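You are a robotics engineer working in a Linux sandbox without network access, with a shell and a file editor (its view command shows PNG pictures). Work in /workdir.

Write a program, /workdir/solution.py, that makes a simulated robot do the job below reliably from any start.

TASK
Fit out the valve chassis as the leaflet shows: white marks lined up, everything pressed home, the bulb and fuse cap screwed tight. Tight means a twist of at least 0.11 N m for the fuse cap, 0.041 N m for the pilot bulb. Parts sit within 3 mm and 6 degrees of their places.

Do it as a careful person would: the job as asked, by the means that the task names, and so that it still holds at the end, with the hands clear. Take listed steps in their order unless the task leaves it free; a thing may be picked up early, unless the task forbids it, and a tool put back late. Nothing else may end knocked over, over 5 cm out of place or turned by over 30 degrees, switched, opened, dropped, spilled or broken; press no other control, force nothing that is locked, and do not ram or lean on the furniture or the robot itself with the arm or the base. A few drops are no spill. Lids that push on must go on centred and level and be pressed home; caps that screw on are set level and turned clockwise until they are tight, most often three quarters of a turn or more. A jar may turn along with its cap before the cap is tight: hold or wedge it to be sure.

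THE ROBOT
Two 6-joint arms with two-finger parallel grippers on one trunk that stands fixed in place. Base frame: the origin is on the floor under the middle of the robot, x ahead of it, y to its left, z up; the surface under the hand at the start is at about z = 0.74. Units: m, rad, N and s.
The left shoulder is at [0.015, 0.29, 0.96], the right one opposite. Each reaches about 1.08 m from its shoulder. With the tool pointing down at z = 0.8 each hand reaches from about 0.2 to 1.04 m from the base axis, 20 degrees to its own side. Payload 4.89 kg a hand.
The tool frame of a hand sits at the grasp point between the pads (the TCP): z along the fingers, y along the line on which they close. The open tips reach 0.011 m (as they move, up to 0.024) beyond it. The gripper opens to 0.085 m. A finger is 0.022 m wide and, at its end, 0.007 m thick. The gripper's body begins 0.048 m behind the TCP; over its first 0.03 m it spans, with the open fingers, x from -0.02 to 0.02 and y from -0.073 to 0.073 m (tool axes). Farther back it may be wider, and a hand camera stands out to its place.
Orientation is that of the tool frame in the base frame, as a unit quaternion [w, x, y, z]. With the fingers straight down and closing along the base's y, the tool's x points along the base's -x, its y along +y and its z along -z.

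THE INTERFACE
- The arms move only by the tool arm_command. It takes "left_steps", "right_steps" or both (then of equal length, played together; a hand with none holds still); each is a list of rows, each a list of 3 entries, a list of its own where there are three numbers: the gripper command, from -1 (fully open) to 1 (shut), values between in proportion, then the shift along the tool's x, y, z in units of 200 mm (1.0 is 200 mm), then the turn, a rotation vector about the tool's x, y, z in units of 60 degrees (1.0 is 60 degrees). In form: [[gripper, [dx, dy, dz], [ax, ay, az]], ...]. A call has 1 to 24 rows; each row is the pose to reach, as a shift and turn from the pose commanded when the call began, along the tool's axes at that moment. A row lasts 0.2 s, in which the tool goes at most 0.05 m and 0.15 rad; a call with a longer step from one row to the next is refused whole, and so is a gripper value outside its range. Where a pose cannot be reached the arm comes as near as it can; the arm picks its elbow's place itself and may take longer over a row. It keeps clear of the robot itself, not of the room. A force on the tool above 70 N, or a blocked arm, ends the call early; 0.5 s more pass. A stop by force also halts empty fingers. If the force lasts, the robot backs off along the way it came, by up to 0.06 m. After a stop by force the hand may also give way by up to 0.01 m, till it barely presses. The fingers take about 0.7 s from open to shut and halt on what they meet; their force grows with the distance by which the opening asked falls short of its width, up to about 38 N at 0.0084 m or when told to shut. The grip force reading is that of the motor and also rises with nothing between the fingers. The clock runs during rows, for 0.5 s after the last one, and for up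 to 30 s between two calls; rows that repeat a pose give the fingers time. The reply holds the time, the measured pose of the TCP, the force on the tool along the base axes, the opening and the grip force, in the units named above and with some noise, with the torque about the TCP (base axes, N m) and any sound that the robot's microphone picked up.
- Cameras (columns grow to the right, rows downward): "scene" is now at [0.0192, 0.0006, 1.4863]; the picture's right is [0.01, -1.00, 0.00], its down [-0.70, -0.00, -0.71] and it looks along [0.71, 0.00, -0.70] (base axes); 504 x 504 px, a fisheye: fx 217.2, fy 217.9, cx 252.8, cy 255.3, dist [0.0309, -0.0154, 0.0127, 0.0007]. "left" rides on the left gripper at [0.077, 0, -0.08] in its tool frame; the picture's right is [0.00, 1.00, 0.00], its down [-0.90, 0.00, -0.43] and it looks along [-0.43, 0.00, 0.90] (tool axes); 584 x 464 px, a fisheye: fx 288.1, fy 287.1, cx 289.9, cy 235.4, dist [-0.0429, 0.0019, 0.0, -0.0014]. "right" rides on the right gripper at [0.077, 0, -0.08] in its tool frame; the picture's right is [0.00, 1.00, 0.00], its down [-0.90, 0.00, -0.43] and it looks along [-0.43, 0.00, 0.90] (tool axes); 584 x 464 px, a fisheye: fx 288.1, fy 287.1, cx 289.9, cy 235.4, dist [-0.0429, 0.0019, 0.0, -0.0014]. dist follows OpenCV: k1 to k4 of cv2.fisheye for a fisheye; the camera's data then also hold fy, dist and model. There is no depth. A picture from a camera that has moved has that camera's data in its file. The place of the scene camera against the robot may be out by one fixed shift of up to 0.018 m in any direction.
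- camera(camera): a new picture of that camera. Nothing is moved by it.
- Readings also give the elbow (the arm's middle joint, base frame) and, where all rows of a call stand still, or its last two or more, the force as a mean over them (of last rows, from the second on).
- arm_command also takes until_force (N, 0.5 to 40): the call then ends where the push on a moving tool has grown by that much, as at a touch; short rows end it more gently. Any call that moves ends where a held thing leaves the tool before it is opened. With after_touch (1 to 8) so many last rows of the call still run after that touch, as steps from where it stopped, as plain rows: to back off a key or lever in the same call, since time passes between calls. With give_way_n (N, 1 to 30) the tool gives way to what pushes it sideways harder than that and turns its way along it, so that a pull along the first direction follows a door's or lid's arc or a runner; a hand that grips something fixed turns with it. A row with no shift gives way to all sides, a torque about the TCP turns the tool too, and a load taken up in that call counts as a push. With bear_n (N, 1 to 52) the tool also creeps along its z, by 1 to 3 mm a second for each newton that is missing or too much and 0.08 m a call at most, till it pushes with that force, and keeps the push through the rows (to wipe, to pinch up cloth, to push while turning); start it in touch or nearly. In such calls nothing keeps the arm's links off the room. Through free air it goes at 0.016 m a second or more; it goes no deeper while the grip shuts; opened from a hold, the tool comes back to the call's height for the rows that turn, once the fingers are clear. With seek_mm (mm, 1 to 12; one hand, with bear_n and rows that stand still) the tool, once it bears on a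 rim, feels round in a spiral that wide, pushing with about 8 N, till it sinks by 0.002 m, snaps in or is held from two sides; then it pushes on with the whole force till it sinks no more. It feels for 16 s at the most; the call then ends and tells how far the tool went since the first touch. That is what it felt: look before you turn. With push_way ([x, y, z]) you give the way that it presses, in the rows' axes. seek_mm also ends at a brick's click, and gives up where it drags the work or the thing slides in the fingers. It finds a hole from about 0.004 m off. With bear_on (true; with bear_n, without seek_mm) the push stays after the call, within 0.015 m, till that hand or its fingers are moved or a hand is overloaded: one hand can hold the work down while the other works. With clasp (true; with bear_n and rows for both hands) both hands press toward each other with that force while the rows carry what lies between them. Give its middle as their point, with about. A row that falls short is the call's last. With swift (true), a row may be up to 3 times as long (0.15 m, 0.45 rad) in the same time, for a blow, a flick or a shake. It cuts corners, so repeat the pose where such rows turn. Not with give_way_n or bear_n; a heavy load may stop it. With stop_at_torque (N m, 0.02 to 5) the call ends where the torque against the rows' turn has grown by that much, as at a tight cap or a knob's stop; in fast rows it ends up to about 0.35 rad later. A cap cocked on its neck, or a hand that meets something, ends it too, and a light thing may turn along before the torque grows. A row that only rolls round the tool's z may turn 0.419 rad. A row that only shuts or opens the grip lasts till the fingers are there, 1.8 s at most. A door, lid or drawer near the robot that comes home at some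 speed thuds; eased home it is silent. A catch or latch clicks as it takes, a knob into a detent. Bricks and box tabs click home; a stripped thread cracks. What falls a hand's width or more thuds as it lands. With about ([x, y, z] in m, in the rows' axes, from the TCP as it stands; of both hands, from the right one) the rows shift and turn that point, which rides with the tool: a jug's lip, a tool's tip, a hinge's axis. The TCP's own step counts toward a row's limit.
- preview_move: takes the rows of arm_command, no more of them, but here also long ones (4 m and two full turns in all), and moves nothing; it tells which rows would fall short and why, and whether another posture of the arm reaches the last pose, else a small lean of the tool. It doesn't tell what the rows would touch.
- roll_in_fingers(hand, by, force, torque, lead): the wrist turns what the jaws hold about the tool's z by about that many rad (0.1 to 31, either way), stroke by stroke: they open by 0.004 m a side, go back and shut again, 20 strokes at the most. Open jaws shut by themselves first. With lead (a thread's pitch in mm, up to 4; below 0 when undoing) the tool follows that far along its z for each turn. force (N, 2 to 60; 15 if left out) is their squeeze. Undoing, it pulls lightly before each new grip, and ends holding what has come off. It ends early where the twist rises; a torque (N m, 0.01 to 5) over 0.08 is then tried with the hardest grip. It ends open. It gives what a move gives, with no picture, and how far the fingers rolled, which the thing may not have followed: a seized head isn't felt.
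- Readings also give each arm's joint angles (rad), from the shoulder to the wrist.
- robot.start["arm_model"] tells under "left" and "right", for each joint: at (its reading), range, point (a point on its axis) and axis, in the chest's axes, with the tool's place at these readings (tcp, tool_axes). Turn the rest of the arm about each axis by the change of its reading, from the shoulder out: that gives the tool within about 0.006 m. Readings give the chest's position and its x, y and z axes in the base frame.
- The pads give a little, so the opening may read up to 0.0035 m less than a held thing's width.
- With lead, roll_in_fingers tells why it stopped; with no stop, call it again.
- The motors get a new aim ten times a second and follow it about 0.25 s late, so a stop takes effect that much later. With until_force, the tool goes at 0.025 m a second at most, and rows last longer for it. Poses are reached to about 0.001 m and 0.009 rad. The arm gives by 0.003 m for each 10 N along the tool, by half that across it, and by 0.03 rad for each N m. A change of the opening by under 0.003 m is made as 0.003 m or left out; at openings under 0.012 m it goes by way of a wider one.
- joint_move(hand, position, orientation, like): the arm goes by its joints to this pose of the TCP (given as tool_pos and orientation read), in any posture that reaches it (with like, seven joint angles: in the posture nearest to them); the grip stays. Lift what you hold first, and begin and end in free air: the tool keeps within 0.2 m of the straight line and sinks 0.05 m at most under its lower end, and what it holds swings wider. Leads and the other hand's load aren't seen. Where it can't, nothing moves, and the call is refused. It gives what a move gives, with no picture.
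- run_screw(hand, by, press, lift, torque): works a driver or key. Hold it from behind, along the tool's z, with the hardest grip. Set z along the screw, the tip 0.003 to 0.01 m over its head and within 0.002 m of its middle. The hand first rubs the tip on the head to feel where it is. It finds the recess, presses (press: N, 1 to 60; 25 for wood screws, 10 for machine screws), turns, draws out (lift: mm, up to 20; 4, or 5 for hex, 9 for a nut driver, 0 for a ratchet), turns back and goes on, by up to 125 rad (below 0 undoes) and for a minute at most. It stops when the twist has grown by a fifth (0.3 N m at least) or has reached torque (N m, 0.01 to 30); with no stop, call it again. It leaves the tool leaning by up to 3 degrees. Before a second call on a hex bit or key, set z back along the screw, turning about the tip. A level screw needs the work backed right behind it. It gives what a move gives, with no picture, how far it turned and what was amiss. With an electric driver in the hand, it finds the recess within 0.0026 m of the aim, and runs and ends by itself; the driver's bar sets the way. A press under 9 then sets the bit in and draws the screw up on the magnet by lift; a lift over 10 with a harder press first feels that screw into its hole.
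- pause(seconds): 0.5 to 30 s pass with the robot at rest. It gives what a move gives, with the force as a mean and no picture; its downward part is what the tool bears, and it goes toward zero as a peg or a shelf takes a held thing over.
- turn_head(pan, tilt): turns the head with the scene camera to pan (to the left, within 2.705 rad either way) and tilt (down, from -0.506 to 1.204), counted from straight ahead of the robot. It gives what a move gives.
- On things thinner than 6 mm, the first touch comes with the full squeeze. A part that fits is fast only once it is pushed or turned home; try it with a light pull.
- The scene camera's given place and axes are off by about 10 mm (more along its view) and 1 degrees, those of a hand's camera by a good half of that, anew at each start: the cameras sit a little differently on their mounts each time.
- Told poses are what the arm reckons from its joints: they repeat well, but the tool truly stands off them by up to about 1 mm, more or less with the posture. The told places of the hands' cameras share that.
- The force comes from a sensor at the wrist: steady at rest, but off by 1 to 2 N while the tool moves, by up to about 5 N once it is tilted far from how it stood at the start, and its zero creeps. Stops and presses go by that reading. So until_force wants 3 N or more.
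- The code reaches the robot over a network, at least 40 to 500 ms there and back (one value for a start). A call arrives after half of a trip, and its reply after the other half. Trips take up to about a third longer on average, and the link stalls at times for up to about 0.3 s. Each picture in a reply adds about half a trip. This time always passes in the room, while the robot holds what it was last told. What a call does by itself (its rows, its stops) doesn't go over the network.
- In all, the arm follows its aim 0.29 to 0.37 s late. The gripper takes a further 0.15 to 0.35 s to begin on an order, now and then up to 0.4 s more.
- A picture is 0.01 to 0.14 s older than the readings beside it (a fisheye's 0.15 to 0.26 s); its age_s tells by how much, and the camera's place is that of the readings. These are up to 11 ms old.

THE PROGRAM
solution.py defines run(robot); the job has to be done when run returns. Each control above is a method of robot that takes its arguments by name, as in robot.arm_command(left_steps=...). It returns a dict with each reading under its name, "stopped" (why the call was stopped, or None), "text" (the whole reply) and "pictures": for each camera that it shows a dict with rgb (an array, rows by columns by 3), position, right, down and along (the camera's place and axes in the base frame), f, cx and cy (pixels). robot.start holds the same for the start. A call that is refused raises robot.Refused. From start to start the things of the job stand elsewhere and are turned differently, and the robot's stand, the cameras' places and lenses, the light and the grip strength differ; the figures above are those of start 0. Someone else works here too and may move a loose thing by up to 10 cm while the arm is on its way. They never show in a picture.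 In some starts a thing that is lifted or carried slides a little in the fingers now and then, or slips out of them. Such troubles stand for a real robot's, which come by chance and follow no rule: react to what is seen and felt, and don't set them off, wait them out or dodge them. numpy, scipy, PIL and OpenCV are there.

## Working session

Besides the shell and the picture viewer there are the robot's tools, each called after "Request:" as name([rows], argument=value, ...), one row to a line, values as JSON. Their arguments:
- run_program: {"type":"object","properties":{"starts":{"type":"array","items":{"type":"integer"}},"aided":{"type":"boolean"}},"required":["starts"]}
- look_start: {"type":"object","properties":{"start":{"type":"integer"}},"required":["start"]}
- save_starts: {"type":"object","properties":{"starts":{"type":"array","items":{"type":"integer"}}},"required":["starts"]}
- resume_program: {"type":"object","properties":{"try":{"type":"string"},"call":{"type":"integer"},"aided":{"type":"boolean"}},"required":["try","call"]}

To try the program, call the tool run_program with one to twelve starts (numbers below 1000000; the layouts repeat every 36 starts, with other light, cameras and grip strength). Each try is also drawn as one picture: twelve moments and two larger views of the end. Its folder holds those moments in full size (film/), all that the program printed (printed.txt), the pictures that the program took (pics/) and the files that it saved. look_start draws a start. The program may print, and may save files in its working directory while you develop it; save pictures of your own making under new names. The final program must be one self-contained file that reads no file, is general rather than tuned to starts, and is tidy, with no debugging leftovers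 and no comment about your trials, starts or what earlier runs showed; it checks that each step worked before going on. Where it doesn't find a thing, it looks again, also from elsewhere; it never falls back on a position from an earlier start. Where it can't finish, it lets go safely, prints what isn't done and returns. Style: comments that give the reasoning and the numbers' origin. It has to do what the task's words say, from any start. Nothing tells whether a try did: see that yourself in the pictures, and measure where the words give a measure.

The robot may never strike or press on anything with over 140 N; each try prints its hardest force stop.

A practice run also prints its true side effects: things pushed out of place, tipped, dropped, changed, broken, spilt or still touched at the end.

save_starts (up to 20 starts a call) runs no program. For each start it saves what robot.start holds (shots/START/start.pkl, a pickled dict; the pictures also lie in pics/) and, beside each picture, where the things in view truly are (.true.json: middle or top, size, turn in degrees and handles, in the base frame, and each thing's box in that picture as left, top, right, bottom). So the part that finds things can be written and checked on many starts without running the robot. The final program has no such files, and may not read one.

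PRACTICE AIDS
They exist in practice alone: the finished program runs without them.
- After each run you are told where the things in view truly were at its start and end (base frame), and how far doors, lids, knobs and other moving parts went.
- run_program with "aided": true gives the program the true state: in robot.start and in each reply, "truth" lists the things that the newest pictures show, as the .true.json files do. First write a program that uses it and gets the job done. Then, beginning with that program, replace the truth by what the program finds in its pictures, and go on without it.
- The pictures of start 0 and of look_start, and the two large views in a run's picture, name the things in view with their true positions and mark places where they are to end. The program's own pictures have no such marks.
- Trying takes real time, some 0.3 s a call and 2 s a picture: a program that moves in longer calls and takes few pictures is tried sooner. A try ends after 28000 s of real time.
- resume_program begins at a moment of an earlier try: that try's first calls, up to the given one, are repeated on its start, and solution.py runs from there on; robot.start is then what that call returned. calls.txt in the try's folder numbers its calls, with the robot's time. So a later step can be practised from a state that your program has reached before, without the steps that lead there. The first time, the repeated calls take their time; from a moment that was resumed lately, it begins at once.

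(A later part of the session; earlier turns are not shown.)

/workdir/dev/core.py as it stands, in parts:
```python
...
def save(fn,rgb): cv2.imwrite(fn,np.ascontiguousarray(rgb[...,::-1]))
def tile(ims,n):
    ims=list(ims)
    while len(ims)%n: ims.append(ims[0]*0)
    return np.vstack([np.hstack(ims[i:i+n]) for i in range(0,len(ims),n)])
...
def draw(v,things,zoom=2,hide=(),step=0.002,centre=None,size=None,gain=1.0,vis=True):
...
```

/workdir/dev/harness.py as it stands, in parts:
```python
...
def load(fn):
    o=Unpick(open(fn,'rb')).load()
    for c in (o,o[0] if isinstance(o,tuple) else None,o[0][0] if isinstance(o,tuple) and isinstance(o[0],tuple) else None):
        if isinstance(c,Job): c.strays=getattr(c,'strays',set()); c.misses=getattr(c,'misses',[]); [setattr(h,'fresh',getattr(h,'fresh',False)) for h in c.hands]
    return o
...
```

```bash
cd /workdir; cat dev/core.py dev/meet.py dev/vsurvey.py; cat dev/harness.py; for s in 24 25 28 29 30 32 33 34 35; do ls runs/041_start$s/rec; done
```

```text
"""Dev: load src/*.py into this namespace, plus drawing helpers."""
import glob as _g, pickle, json, time, sys
for _f in sorted(_g.glob('/workdir/src/[0-9]*.py')): exec(compile(open(_f).read(),_f,'exec'))
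np.set_printoptions(suppress=True,linewidth=200,precision=3)
def wrap(angle): return (angle + np.pi) % (2 * np.pi) - np.pi
def save(fn,rgb): cv2.imwrite(fn,np.ascontiguousarray(rgb[...,::-1]))
def tile(ims,n):
    ims=list(ims)
    while len(ims)%n: ims.append(ims[0]*0)
    return np.vstack([np.hstack(ims[i:i+n]) for i in range(0,len(ims),n)])
MOUNT0=pose([0.077,0,-0.08],np.array([[0,1,0],[-0.9025,0,-0.4307],[-0.4307,0,0.9025]]).T); MOUNT0[:3,:3]=turn(turn_of(MOUNT0))
CAL0={'left':np.array([-0.0047,0.0004,0.0029,-0.0112,0.002,0.0024]),'right':np.array([0.0077,0.003,-0.011,0.0008,0.0045,0.0075])}
def mount(x): return pose(MOUNT0[:3,3]+x[:3],turn(x[3:6])@MOUNT0[:3,:3])
def oldview(p,x=np.zeros(6)):
    h=p['hand']; body=[Thing('hand',gripper(p['w'][k]),p['T'][k]) for k in SIDE]
    v=View(p,h,p['T'][h],mount(x),body); v.p=p; return v
def draw(v,things,zoom=2,hide=(),step=0.002,centre=None,size=None,gain=1.0,vis=True):
    im=np.clip(cv2.resize(v.rgb,None,fx=zoom,fy=zoom,interpolation=cv2.INTER_CUBIC).astype(float)*gain,0,255).astype(np.uint8)
    for t in things:
        eye=(inv(t.T)@v.camera)[:3,3]; P=place(t.T,np.vstack([s.outline(eye,step)[0] for s in t.shape.solids]))
        if vis: P=P[unhidden(v.camera[:3,3],P,things,hide)]
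        uv=np.rint((v.pixels(place(inv(v.camera),P))+0.5)*zoom-0.5).astype(int)
        ok=(uv>=0).all(1)&(uv[:,0]<im.shape[1])&(uv[:,1]<im.shape[0]); im[uv[ok,1],uv[ok,0]]=(0,255,0)
    if centre is not None:
        c=(v.pixels(place(inv(v.camera),np.array([centre])))[0]*zoom).astype(int); w,h=size
        im=np.pad(im,((h,h),(w,w),(0,0))); c=np.clip(c,0,[im.shape[1]-2*w,im.shape[0]-2*h]); im=im[c[1]+h-h//2:c[1]+2*h-h//2,c[0]+w-w//2:c[0]+2*w-w//2]
    return im
X0=np.array([-5.217,0.912,3.809,-7.931,3.313,1.719,6.843,2.866,-11.157,0.536,7.803,6.857])*1e-3
def view0(p): return oldview(p,X0[:6] if p['hand']=='left' else X0[6:])
def plane(v,o,ex,ey,w,h,res,tick=0.01):
    a,b=np.meshgrid((np.arange(w)-w/2)*res,(np.arange(h)-h/2)*res); P=np.asarray(o)+a[...,None]*ex+b[...,None]*ey
    im=v.sample(v.pixels((P-v.camera[:3,3])@v.camera[:3,:3])).astype(np.uint8)
    for k in range(-60,61):
        x=int(w/2+k*tick/res); y=int(h/2+k*tick/res); n=10 if k%5==0 else 4
        if 0<=x<w: im[:n,x]=im[-n:,x]=im[h//2-n//2:h//2+n//2,x]=(255,255,0)
        if 0<=y<h: im[y,:n]=im[y,-n:]=im[y,w//2-n//2:w//2+n//2]=(255,255,0)
    return im
"""meet.py layouts: offline make_ready for each part; heights and edge distances of the meetings and of the ways"""
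import sys,glob; sys.path.insert(0,'/workdir/dev')
from harness import *
import core
core.grip_in=lambda views,things,name,grip:(grip,1.0)
core.mark_in=lambda *a:0.0
for k in map(int,sys.argv[1:]):
    c=load('tmp/st/%04d.pkl'%k); c.doubtful=[]; c.misses=[]; c.halt=None; M=[]; W=[]; O=o=[]; t0=time.time(); b=c.things[0]; tm=[]
    def edge(p): return (b.shape.solids[0].half[:2]-np.abs(place(inv(b.T),p)[:,:2])).min(1)
    def play(paths,hold=0,**o):
        who=[x.name for x in traceback.extract_stack()[::-1] if x.name not in ('play','glide','stay','withdraw')][0]
        if who!='set_jaws' and who in ('travel','roll_to','hand_over'):
            n=max(map(len,paths.values())); P=[swept(np.concatenate([h.aim[None],paths[h]])) if h in paths else h.aim[None] for h in c.hands]
            g=min(h.at(p,True).gaps(c.things).min() for h,p in zip(c.hands,P))
            P=[np.concatenate([h.aim[None],paths[h]]) if h in paths else np.repeat(h.aim[None],n+1,0) for h in c.hands]
            A=[Arm(h.name,p,h.opening if h.part else max(h.opening,h.asked)) for h,p in zip(c.hands,P)]; ga=A[0].gap_to(A[1]).min()
            if g<0.008 and (who!='travel' or g<0.002) or ga<0.001: O.append('%s/%s t%.0f a%.0f'%(name[:7],who,g/MM,ga/MM))
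        for h,p in paths.items():
            if h.part:
                q=place(p@h.grip,Z[None]*length_of(h.part.name)/2)[:,0]; W.extend(zip(q[:,2]-BENCH_TOP,edge(q)))
            h.aim=h.tool=p[-1]
            if h.asked>0: h.opening=h.asked
        return True
    c.play=play; c.look=lambda h:None; c.face_mark=lambda *a:None; c.check_ends=lambda h:setattr(h.part,'marked',True)
    def take(h,part): h.part,h.grip=part,inv(h.tool)@part.T; h.asked=0; h.opening=pinch(part.name,inv(h.grip))[0]
    c.take=take; m=c.meeting
    def meeting(*a):
        t=time.time(); f,ch=m(*a); tm.append(time.time()-t); M.append((f[2,3]-BENCH_TOP,edge(f[None,:3,3])[0])); return f,ch
    c.meeting=meeting; c.play({h:h.rest[None] for h in c.hands})
    for name,at in JOB:
        seat=c.seat_of(name,at); finals=c.final_costs(name,seat); part=c.choose(name,finals)
        plan=part and c.plan_pick(part,finals)
        if plan:
            _,h,g,w=plan; c.play({h:(part.T@g)[None],c.other(h):c.other(h).rest[None]}); take(h,part); h.fresh=part.T[2,2]>UPRIGHT; c.forget(part); c.play({h:(pose(Z*LIFT)@h.aim)[None]})
            try:
                h,roll=c.make_ready(h,seat,finals); c.travel({h:pose(Z*c.entry_of(name))@seat@spin(Z,roll)@inv(h.grip)})
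            except Trouble as e: o.append('%s: %s'%(name,e))
            for h in c.hands: h.part=None
        else: part=next(p for p in c.loose if p.name==name); c.forget(part)
        part.T=seat; c.fitted.append(part); c.things.append(part)
    M,W=np.array(M)/MM,np.array(W)/MM
    print(k,'meet',len(M),'h',np.percentile(M[:,0],[10,50,90]).round(),'edge',np.percentile(M[:,1],[10,50,90]).round(),'| rows',len(W),'h',np.percentile(W[:,0],[10,50,90]).round(),'edge',np.percentile(W[:,1],[2,10,50]).round(),'cpu %.0f meet %.0f max %.1f'%(time.time()-t0,sum(tm),max(tm)),o,flush=True)
import sys,glob; sys.path.insert(0,'/workdir/dev')
from harness import *
TN={"capacitor":"smoothing capacitor","coil":"coil module","rectifier":"rectifier valve","can":"screening can","hood":"bulb hood","bulb":"pilot bulb","fuse":"long fuse"}
def truth_of(run):
    out={}
    for f in glob.glob(f'shots/{int(run.split("start")[-1])%36}/pics/*.true.json'):
        t=json.load(open(f))
        for x in (t if isinstance(t,list) else t['things']): out[x['name'],tuple(x['centre'])]=x
    for f in glob.glob(run+'/rec/*close*'):
        for x in load(f)[1]: out[x['name'],tuple(x['centre'])]=x
    return list(out.values())
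def redo(run):
    c,views=load(sorted(glob.glob(run+'/rec/*find_missing*'))[0]); c.ground=Ground(c.things); S=[Sight(v,c.things) for v in views]; log=[]
    f0=core.find_parts
    def fp(sights,ground,name,count,*a,**k):
        before=[(s.depth.copy(),s.material.copy(),list(s.things)) for s in sights]; r=f0(sights,ground,name,count,*a,**k); after=[(s.depth,s.material,s.things) for s in sights]
        for s,b in zip(sights,before): s.depth,s.material,s.things=b
        for p in r: p.marks=sharpened(nearest(sights,p.middle),ground,name,p.T)
        for s,b in zip(sights,after): s.depth,s.material,s.things=b
        return r
    core.find_parts=fp; t=time.time(); c.find_missing(S); core.find_parts=f0; return c,S,time.time()-t
def one(run):
    only=os.environ.get('K'); c,S,t=redo(run); truth=truth_of(run); o=[]; row=[]
    for p in c.loose:
        tt=[x for x in truth if x['name']==TN.get(p.name,p.name)]; e=''; bad=p.marks.worth<0.9; pitch=np.degrees(np.arccos(np.clip(p.T[2,2],-1,1)))
        if len(tt)>=c.wanted[p.name]:
            x=min(tt,key=lambda x:norm(x['centre']-p.middle)); d=norm(x['centre']-p.middle)*1000; e=' e%.0f p%.0f/%.0f'%(d,pitch,x['tilt']); bad|=d>5.5 or abs(pitch-x['tilt'])>6
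        elif 'knob' in p.name or p.name=='hood': e=' p%.0f'%pitch; bad|=pitch>100
        if bad or os.environ.get('ALL'): o.append('%s %.1f/%.1f/%.2f%s'%(p.name,p.marks.like,p.marks.around,p.marks.support,e))
        if (length_of(p.name)<0.04 and only=='small') or (only=='bad' and bad) or (only and p.name in only.split(',')) or not only:
            s=min((s for s in S if s.faces(p.middle) and likeness([s],p.shape,p.T)[1]>10),key=lambda s:norm(s.eye-p.middle)); z=2 if length_of(p.name)<0.04 else 1
            row.append(draw(s.view,[p],zoom=z,step=0.003,centre=p.middle,size=(110,110),gain=1.3))
    pickle.dump([(p.name,p.T,tuple(p.marks)[1:]) for p in c.loose],open(run+'/found.pkl','wb'))
    return '%s %.0fs %s %s'%(run[5:],t,list((c.wanted-Counter(p.name for p in c.loose)).elements()) or '',' | '.join(o)),row
if __name__=='__main__':
    import multiprocessing as mp
    with mp.Pool(2) as P: R=P.map(one,sys.argv[1:],1)
    for r in R: print(r[0])
    ims=sum([r[1] for r in R],[])
    if ims: save('tmp/a.png',tile(ims,int(os.environ.get('N',14))))
"""Dev: wraps src with logging. log.txt = calls, rec/*.pkl = recorded arguments of perception functions."""
import sys, os, time, pickle, traceback, io
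sys.path.insert(0,'/workdir/dev')
import core
from core import *
LOG=None; T0=time.time(); N=[0]; CELL=[None]; PICS={}
def log(*a):
    global LOG
    LOG=LOG or open('log.txt','w',buffering=1); print(*a,file=LOG)
def say(*a):
    log('!!',*a); print(*a)
    e=sys.exc_info()[1]
    if e is not None and not isinstance(e,Trouble): log(traceback.format_exc()); print('UNEXPECTED',type(e))
def brief(r,hs):
    o=''
    for h in hs:
        if h+'_tool_pos' in r: o+=' %s p%s F%s M%s w%.1f g%.0f'%(h[0],(np.array(r[h+'_tool_pos'])*1000).round(1).tolist(),np.round(r[h+'_wrist_force'],1).tolist(),np.round(r[h+'_wrist_torque'],3).tolist(),r[h+'_width']*1000,r[h+'_grip_force'])
    x=[l for l in r['text'].split('\n') if not l.startswith(('time','left_','right_','chest','head pan','stopped in')) and 'joints allow' not in l and l.strip()]
    return o+(' STOP '+r['stopped'][:110] if r.get('stopped') else '')+(' '+str(x)[:260] if x else '')
class Proxy:
    def __init__(s,robot): s.r=robot; s.start=robot.start; s.Refused=robot.Refused; s.truth={}; s.t=0
    def __getattr__(s,name):
        f=getattr(s.r,name)
        def g(**k):
            r=f(**k); N[0]+=1; s.t=r.get('time',s.t)
            if name=='camera':
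                log(N[0],'camera',k['camera']); s.seen=r.get('truth')
                for x in s.seen or []: s.truth[x['name'],tuple(x['centre'])]=x
                p=r['pictures'][k['camera']]; PICS[id(p['rgb'])]=N[0]
            else:
                hs=[h for h in SIDE if h+'_steps' in k or k.get('hand')==h] or list(SIDE)
                log(N[0],'t%.1f'%s.t,len(k.get(hs[0]+'_steps',[])),{a:b for a,b in k.items() if not a.endswith('_steps')} or '',brief(r,hs))
            return r
        return g
class Pick(pickle.Pickler):
    def persistent_id(s,o):
        if isinstance(o,Proxy): return ('robot',)
        if isinstance(o,Shape):
            for n,v in SHAPES.items():
                if v is o: return ('shape',n)
            return ('solids',o.solids)
        if isinstance(o,np.ndarray) and o.dtype==np.uint8 and o.ndim==3: return ('jpg',cv2.imencode('.jpg',o,[cv2.IMWRITE_JPEG_QUALITY,97,cv2.IMWRITE_JPEG_SAMPLING_FACTOR,cv2.IMWRITE_JPEG_SAMPLING_FACTOR_444])[1].tobytes())
class Unpick(pickle.Unpickler):
    def persistent_load(s,p):
        return None if p[0]=='robot' else SHAPES[p[1]] if p[0]=='shape' else Shape(*p[1]) if p[0]=='solids' else cv2.imdecode(np.frombuffer(p[1],np.uint8),1)
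def dump(tag,o):
    os.makedirs('rec',exist_ok=True)
    with open('rec/%04d_%s.pkl'%(N[0],tag),'wb') as f: Pick(f).dump(o)
def load(fn):
    o=Unpick(open(fn,'rb')).load()
    for c in (o,o[0] if isinstance(o,tuple) else None,o[0][0] if isinstance(o,tuple) and isinstance(o[0],tuple) else None):
        if isinstance(c,Job): c.strays=getattr(c,'strays',set()); c.misses=getattr(c,'misses',[]); [setattr(h,'fresh',getattr(h,'fresh',False)) for h in c.hands]
    return o
def short(v):
    if isinstance(v,Hand): return v.name
    if isinstance(v,Thing): return '%s%s'%(v.name,(v.middle*1000).round(1).tolist())
    if isinstance(v,np.ndarray) and v.shape==(4,4): return '<%s z%s>'%((v[:3,3]*1000).round(1).tolist(),v[:3,2].round(3).tolist())
    if isinstance(v,np.ndarray): return str(v.round(2).tolist()) if v.size<7 else '..'
    if isinstance(v,(float,np.floating)): return '%.3g'%v
    if isinstance(v,(tuple,list)): return '('+' '.join(map(short,v))+')' if len(v)<6 else '..'
    return str(v) if isinstance(v,(str,int,bool,type(None))) else '..'
def watch(owner,name,record=False):
    f=getattr(owner,name)
    def g(*a,**k):
        t=time.process_time()
        if record: dump(name,(a,k,getattr(CELL[0].robot,'seen',None)))
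        try: r=f(*a,**k)
        except Trouble as e: log('#',name,'TROUBLE',e); raise
        log('#',name,' '.join(short(x) for x in a if isinstance(x,(Hand,Thing,str))),'->',short(r),'cpu %.1f'%(time.process_time()-t)); return r
    setattr(owner,name,g)
def instrument():
    for n in ('grip_in','calibrate','hole_contrast'): watch(core,n,True)
    for n in ('mark_in','fitted_upright'): watch(core,n)
    for n in ('refresh','located'): watch(Job,n,True)
    for n in ('survey','pick_up','plan_pick','hand_over','make_ready','bring_over','enter','push','put_in','straddle','unscrew','screw_tight','press_top','lay_down','plan_shove','shove','search','look_over','check_chassis'): watch(Job,n)
    f=Job.find_missing
    def fm(s,sights,near=None):
        if near is None: dump('find_missing',(s,[x.view for x in sights]))
        n=len(s.loose); f(s,sights,near)
        if s.loose[n:]: log('# found',*[short(p) for p in s.loose[n:]])
    Job.find_missing=fm
    foot=Fitter.foot
    def ft(hand): r=foot(hand); log('# foot %.1f'%r); return r
    Fitter.foot=staticmethod(ft)
    rec=Job.recover
    def rc(s): dump('state',s); rec(s)
    Job.recover=rc
    fit=Job.fit
    def ff(s,name,at): log('## FIT',name,at,'t',s.robot.t,'N',N[0]); fit(s,name,at)
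    Job.fit=ff
    core.print=say
def begin(robot,state=None):
    instrument(); p=Proxy(robot)
    if state:
        c=load(state); c.misses=getattr(c,'misses',[]); c.robot=p; N[0]=int(os.path.basename(state)[:4])
    else: c=Job(p)
    CELL[0]=c; return c
def dev_run(robot,state=None,first=None,last=19):
    c=begin(robot,state)
    try:
        if not state: c.survey()
        for step in JOB[len(c.fitted) if first is None else first:last]: c.fit(*step)
    except (Trouble,robot.Refused) as e: say('STOPPED',len(c.fitted),e)
    dump('state',c); c.stand_clear()
    for e in (-0.08,0.08): dump('final',(c.look_at({c.hands[1]:place(c.chassis.T,np.array([[e,-0.05,0.08]]))[0]},0.2),c.things))
    c.travel({})
def start_number(): return int(os.getcwd().split('start')[-1])
def quick(robot,virtual=0):
    """stored survey of this start; the first `virtual` steps count as fitted obstacles"""
    c=begin(robot,'/workdir/tmp/st/%04d.pkl'%start_number()); N[0]=0; c.doubtful=[]; c.snapped=False; c.halt=None; c.note(robot.start)
    for h in c.hands: h.aim,h.asked,h.way_out=h.tool,FULL_OPENING,None
    for name,at in JOB[:virtual]: p=Thing(name,SHAPES[name],c.seat_of(name,at)); c.things.append(p); c.fitted.append(p)
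    return c
0016_calibrate.pkl
0029_calibrate.pkl
0042_calibrate.pkl
0064_find_missing.pkl
0064_state.pkl
0064_truth.pkl
0016_calibrate.pkl
0029_calibrate.pkl
0050_find_missing.pkl
0050_state.pkl
0050_truth.pkl
0016_calibrate.pkl
0029_calibrate.pkl
0052_find_missing.pkl
0052_state.pkl
0052_truth.pkl
0016_calibrate.pkl
0029_calibrate.pkl
0050_find_missing.pkl
0050_state.pkl
0050_truth.pkl
0016_calibrate.pkl
0029_calibrate.pkl
0042_calibrate.pkl
0042_state.pkl
0042_truth.pkl
0016_calibrate.pkl
0029_calibrate.pkl
0050_find_missing.pkl
0050_state.pkl
0050_truth.pkl
0016_calibrate.pkl
0029_calibrate.pkl
0050_find_missing.pkl
0050_state.pkl
0050_truth.pkl
0016_calibrate.pkl
0029_calibrate.pkl
0050_find_missing.pkl
0050_state.pkl
0050_truth.pkl
0016_calibrate.pkl
0029_calibrate.pkl
0050_find_missing.pkl
0050_state.pkl
0050_truth.pkl
```

```bash
cd /workdir; cat runs/041_start30/log.txt | cut -c1-250 | head -60; for s in 24 25 28 29 30; do echo == $s; cat runs/040_start$s/printed.txt | cut -c1-200 | uniq -c | head -20; done
```

```text
1 t2.3 8   l p[520.3, 170.4, 1050.5] F[-0.2, 0.1, 0.0] M[0.02, -0.01, -0.02] w85.3 g0 r p[520.1, -170.0, 1050.1] F[-0.1, -0.6, 0.2] M[0.13, -0.03, 0.02] w85.3 g0
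2 camera left
3 camera right
4 t9.7 19   l p[723.3, 31.0, 936.0] F[-0.3, 0.0, 0.5] M[-0.01, -0.03, 0.02] w85.3 g0 r p[486.6, -486.2, 1022.0] F[0.2, -0.3, -0.2] M[0.06, 0.04, -0.01] w85.3 g0
5 t10.9 3   l p[730.4, 24.1, 924.8] F[-0.2, 0.1, 0.1] M[-0.03, -0.01, 0.02] w85.3 g0 r p[480.1, -500.0, 1020.9] F[0.2, -0.4, -0.4] M[0.06, 0.05, 0.01] w85.3 g0
6 camera left
7 t13.1 7   l p[730.4, 24.2, 925.0] F[-0.3, 0.3, 0.1] M[-0.06, -0.03, 0.01] w85.3 g0
8 camera left
9 t15.3 7   l p[730.4, 24.1, 924.9] F[-0.6, 0.2, 0.4] M[-0.04, -0.08, 0.01] w85.3 g0
10 camera left
11 t17.5 7   l p[730.3, 24.1, 924.8] F[-0.5, -0.2, -0.1] M[0.02, -0.09, 0.0] w85.3 g0
12 camera left
13 t20.1 9   l p[762.8, 187.4, 920.4] F[0.1, -0.6, -0.1] M[0.06, -0.01, -0.01] w85.3 g0 r p[480.1, -500.2, 1019.9] F[-0.2, -0.7, -0.2] M[0.13, -0.03, -0.01] w85.3 g0
14 camera left
15 t22.5 8   l p[748.8, -43.0, 919.3] F[0.0, -0.2, 0.0] M[0.01, 0.01, 0.01] w85.3 g0 r p[480.0, -500.1, 1020.0] F[0.6, -0.2, -0.4] M[0.05, 0.08, 0.0] w85.3 g0
16 camera left
# calibrate chassis[730.7, 25.3, 787.2] -> (<[69.9, 1.3, -74.5] z[-0.416, 0.005, 0.909]> <[728.2, 37.7, 740.3] z[0.0, 0.0, 1.0]> [0.33, 0.34, 0.24, 0.35, 0.3, 0.34]) cpu 1.9
17 t30.0 19   l p[742.0, 4.0, 921.5] F[-0.2, -0.7, 0.2] M[0.09, -0.02, 0.01] w85.3 g0 r p[480.0, -500.2, 1020.0] F[0.5, -0.4, -0.7] M[0.08, 0.09, 0.01] w85.3 g0
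18 t32.9 11   l p[737.1, 26.6, 924.3] F[-0.3, 0.1, 0.3] M[-0.02, -0.05, 0.01] w85.3 g0 r p[480.0, -500.1, 1020.0] F[0.5, -0.3, -0.6] M[0.06, 0.09, 0.01] w85.3 g0
19 camera left
20 t35.1 7   l p[737.0, 26.5, 924.3] F[0.0, -0.3, -0.2] M[0.02, 0.01, 0.01] w85.3 g0
21 camera left
22 t37.2 7   l p[737.0, 26.5, 924.0] F[0.0, -0.1, -0.1] M[0.0, 0.0, -0.01] w85.3 g0
23 camera left
24 t39.4 7   l p[737.0, 26.2, 923.9] F[-0.3, -0.4, 0.6] M[0.04, -0.03, 0.01] w85.3 g0
25 camera left
26 t42.0 9   l p[768.1, 188.5, 920.7] F[-0.1, 0.0, 0.6] M[-0.02, -0.03, 0.01] w85.3 g0 r p[479.7, -499.6, 1019.7] F[0.0, -0.3, -0.8] M[0.06, 0.0, 0.01] w85.3 g0
27 camera left
28 t44.4 8   l p[756.7, -41.5, 918.4] F[-0.2, -0.2, 0.0] M[0.01, -0.02, 0.01] w85.3 g0 r p[479.9, -500.1, 1020.2] F[0.0, -0.1, -0.9] M[0.01, 0.02, 0.01] w85.3 g0
29 camera left
# calibrate chassis[736.7, 26.6, 787.2] -> (<[68.5, 4.7, -74.1] z[-0.412, -0.005, 0.911]> <[728.2, 35.0, 740.2] z[0.0, 0.0, 1.0]> [0.22, 0.34, 0.37, 0.35, 0.28, 0.32]) cpu 1.7
30 t51.7 19   l p[744.3, 4.8, 921.7] F[-0.7, -0.1, -0.2] M[-0.01, -0.1, 0.01] w85.3 g0 r p[480.0, -500.2, 1020.1] F[0.1, -0.1, -0.3] M[0.03, 0.02, 0.0] w85.3 g0
31 t54.6 11   l p[736.4, 26.5, 924.7] F[-0.1, -0.4, 0.5] M[0.04, 0.0, 0.01] w85.3 g0 r p[480.0, -500.1, 1020.1] F[0.1, -0.3, -0.5] M[0.05, 0.02, 0.0] w85.3 g0
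32 camera left
33 t56.8 7   l p[736.4, 26.3, 925.1] F[-0.6, 0.1, 0.0] M[-0.03, -0.09, 0.01] w85.3 g0
34 camera left
35 t58.9 7   l p[736.4, 26.4, 924.8] F[0.0, 0.0, 0.2] M[-0.01, 0.0, 0.0] w85.3 g0
36 camera left
37 t61.1 7   l p[736.4, 26.3, 924.8] F[-0.3, -0.2, 0.2] M[0.0, -0.03, -0.01] w85.3 g0
38 camera left
39 t63.7 9   l p[767.9, 188.9, 920.4] F[-0.4, 0.0, 0.3] M[-0.04, -0.06, 0.02] w85.3 g0 r p[479.9, -499.6, 1019.8] F[0.2, -0.2, -0.7] M[0.03, 0.04, 0.02] w85.3 g0
40 camera left
41 t66.1 8   l p[755.7, -41.4, 918.7] F[-0.6, -0.1, -0.1] M[-0.01, -0.08, 0.0] w85.3 g0 r p[480.0, -499.9, 1019.7] F[0.6, -0.5, -0.3] M[0.09, 0.1, -0.01] w85.3 g0
42 camera left
# calibrate chassis[736.2, 26.8, 787.2] -> (<[68.6, 3.1, -73.9] z[-0.413, 0.0, 0.911]> <[728.3, 34.9, 740.2] z[0.0, 0.0, 1.0]> [0.25, 0.35, 0.3, 0.35, 0.27, 0.31]) cpu 1.8
# survey TROUBLE the left camera's pictures don't fit the chassis
!! STOPPED the left camera's pictures don't fit the chassis
== 24
     24 small valve: no hand can get at the seat of the small valve
      1 Stopped: the small valve isn't home after 24 attempts. Not done: small valve, small valve, coil, coil, can, can, can, bulb, fuse, hood, fuse cap, small knob, small knob, tuning knob.
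== 25
      2 fuse: the fuse isn't where it was seen
      1 fuse: the jaws shut to 0 mm on the fuse of 6 mm
      2 fuse: from close by, the fuse lies otherwise than it seemed to
     11 fuse: the fuse isn't where it was seen
      1 fuse: from close by, the fuse lies otherwise than it seemed to
      7 fuse: the fuse isn't where it was seen
      1 Stopped: the fuse isn't home after 24 attempts. Not done: fuse, hood, fuse cap, small knob, small knob, tuning knob.
== 28
      1 rectifier: the rectifier has moved in the jaws
      5 output valve: no output valve was known to lie where a hand can take it
      1 output valve: from close by, the output valve lies otherwise than it seemed to
     11 output valve: no output valve was known to lie where a hand can take it
      1 output valve: the output valve can't be taken as it lies
      6 output valve: no output valve was known to lie where a hand can take it
      1 Stopped: the output valve isn't home after 24 attempts. Not done: output valve, small valve, small valve, small valve, coil, coil, can, can, can, bulb, fuse, hood, fuse cap, small knob, small knob, tu
== 29
      1 can: the can isn't where it was seen
      1 bulb: a small knob had to be shifted first
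      1 bulb: a bulb had to be shifted first
      4 fuse cap: no grasp of the fuse cap will do to put it in
     19 fuse cap: no hand has room to turn the fuse cap
      1 Stopped: the fuse cap isn't home after 24 attempts. Not done: fuse cap, small knob, small knob, tuning knob.
== 30
      1 Stopped: the left camera's pictures don't fit the chassis. Not done: rectifier, capacitor, output valve, output valve, small valve, small valve, small valve, coil, coil, can, can, can, bulb, fuse, hoo
```

```bash
cd /workdir; export OMP_NUM_THREADS=1 OPENBLAS_NUM_THREADS=1; for s in 24 25 28 29 32 33 34 35; do cp runs/041_start$s/rec/*_state.pkl tmp/st/00$s.pkl; done; ls tmp/st
cat > tmp/a30.py <<'E'
import sys; sys.path.insert(0,'/workdir/dev')
from harness import *
(views,ch),k,tr=load('runs/041_start30/rec/0016_calibrate.pkl')
print(ch.T, np.degrees(np.arctan2(ch.T[1,0],ch.T[0,0])))
print([ (x['name'],x['centre'],x['yaw']) for x in tr if 'chassis' in x['name']])
save('tmp/a.png',tile([draw(v,[ch],zoom=1) for v in views],3))
E
python3 tmp/a30.py
```

```text
0000.pkl
0001.pkl
0002.pkl
0003.pkl
0004.pkl
0005.pkl
0006.pkl
0007.pkl
0008.pkl
0009.pkl
0010.pkl
0011.pkl
0012.pkl
0013.pkl
0014.pkl
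0015.pkl
0016.pkl
0017.pkl
0018.pkl
0019.pkl
0024.pkl
0025.pkl
0028.pkl
0029.pkl
0032.pkl
0033.pkl
0034.pkl
0035.pkl
[[-0.016  1.     0.     0.731]
 [-1.    -0.016  0.     0.025]
 [ 0.     0.     1.     0.74 ]
 [ 0.     0.     0.     1.   ]] -90.92568676111777
[('valve chassis', [0.733, 0.03, 0.787], -90.0)]
```

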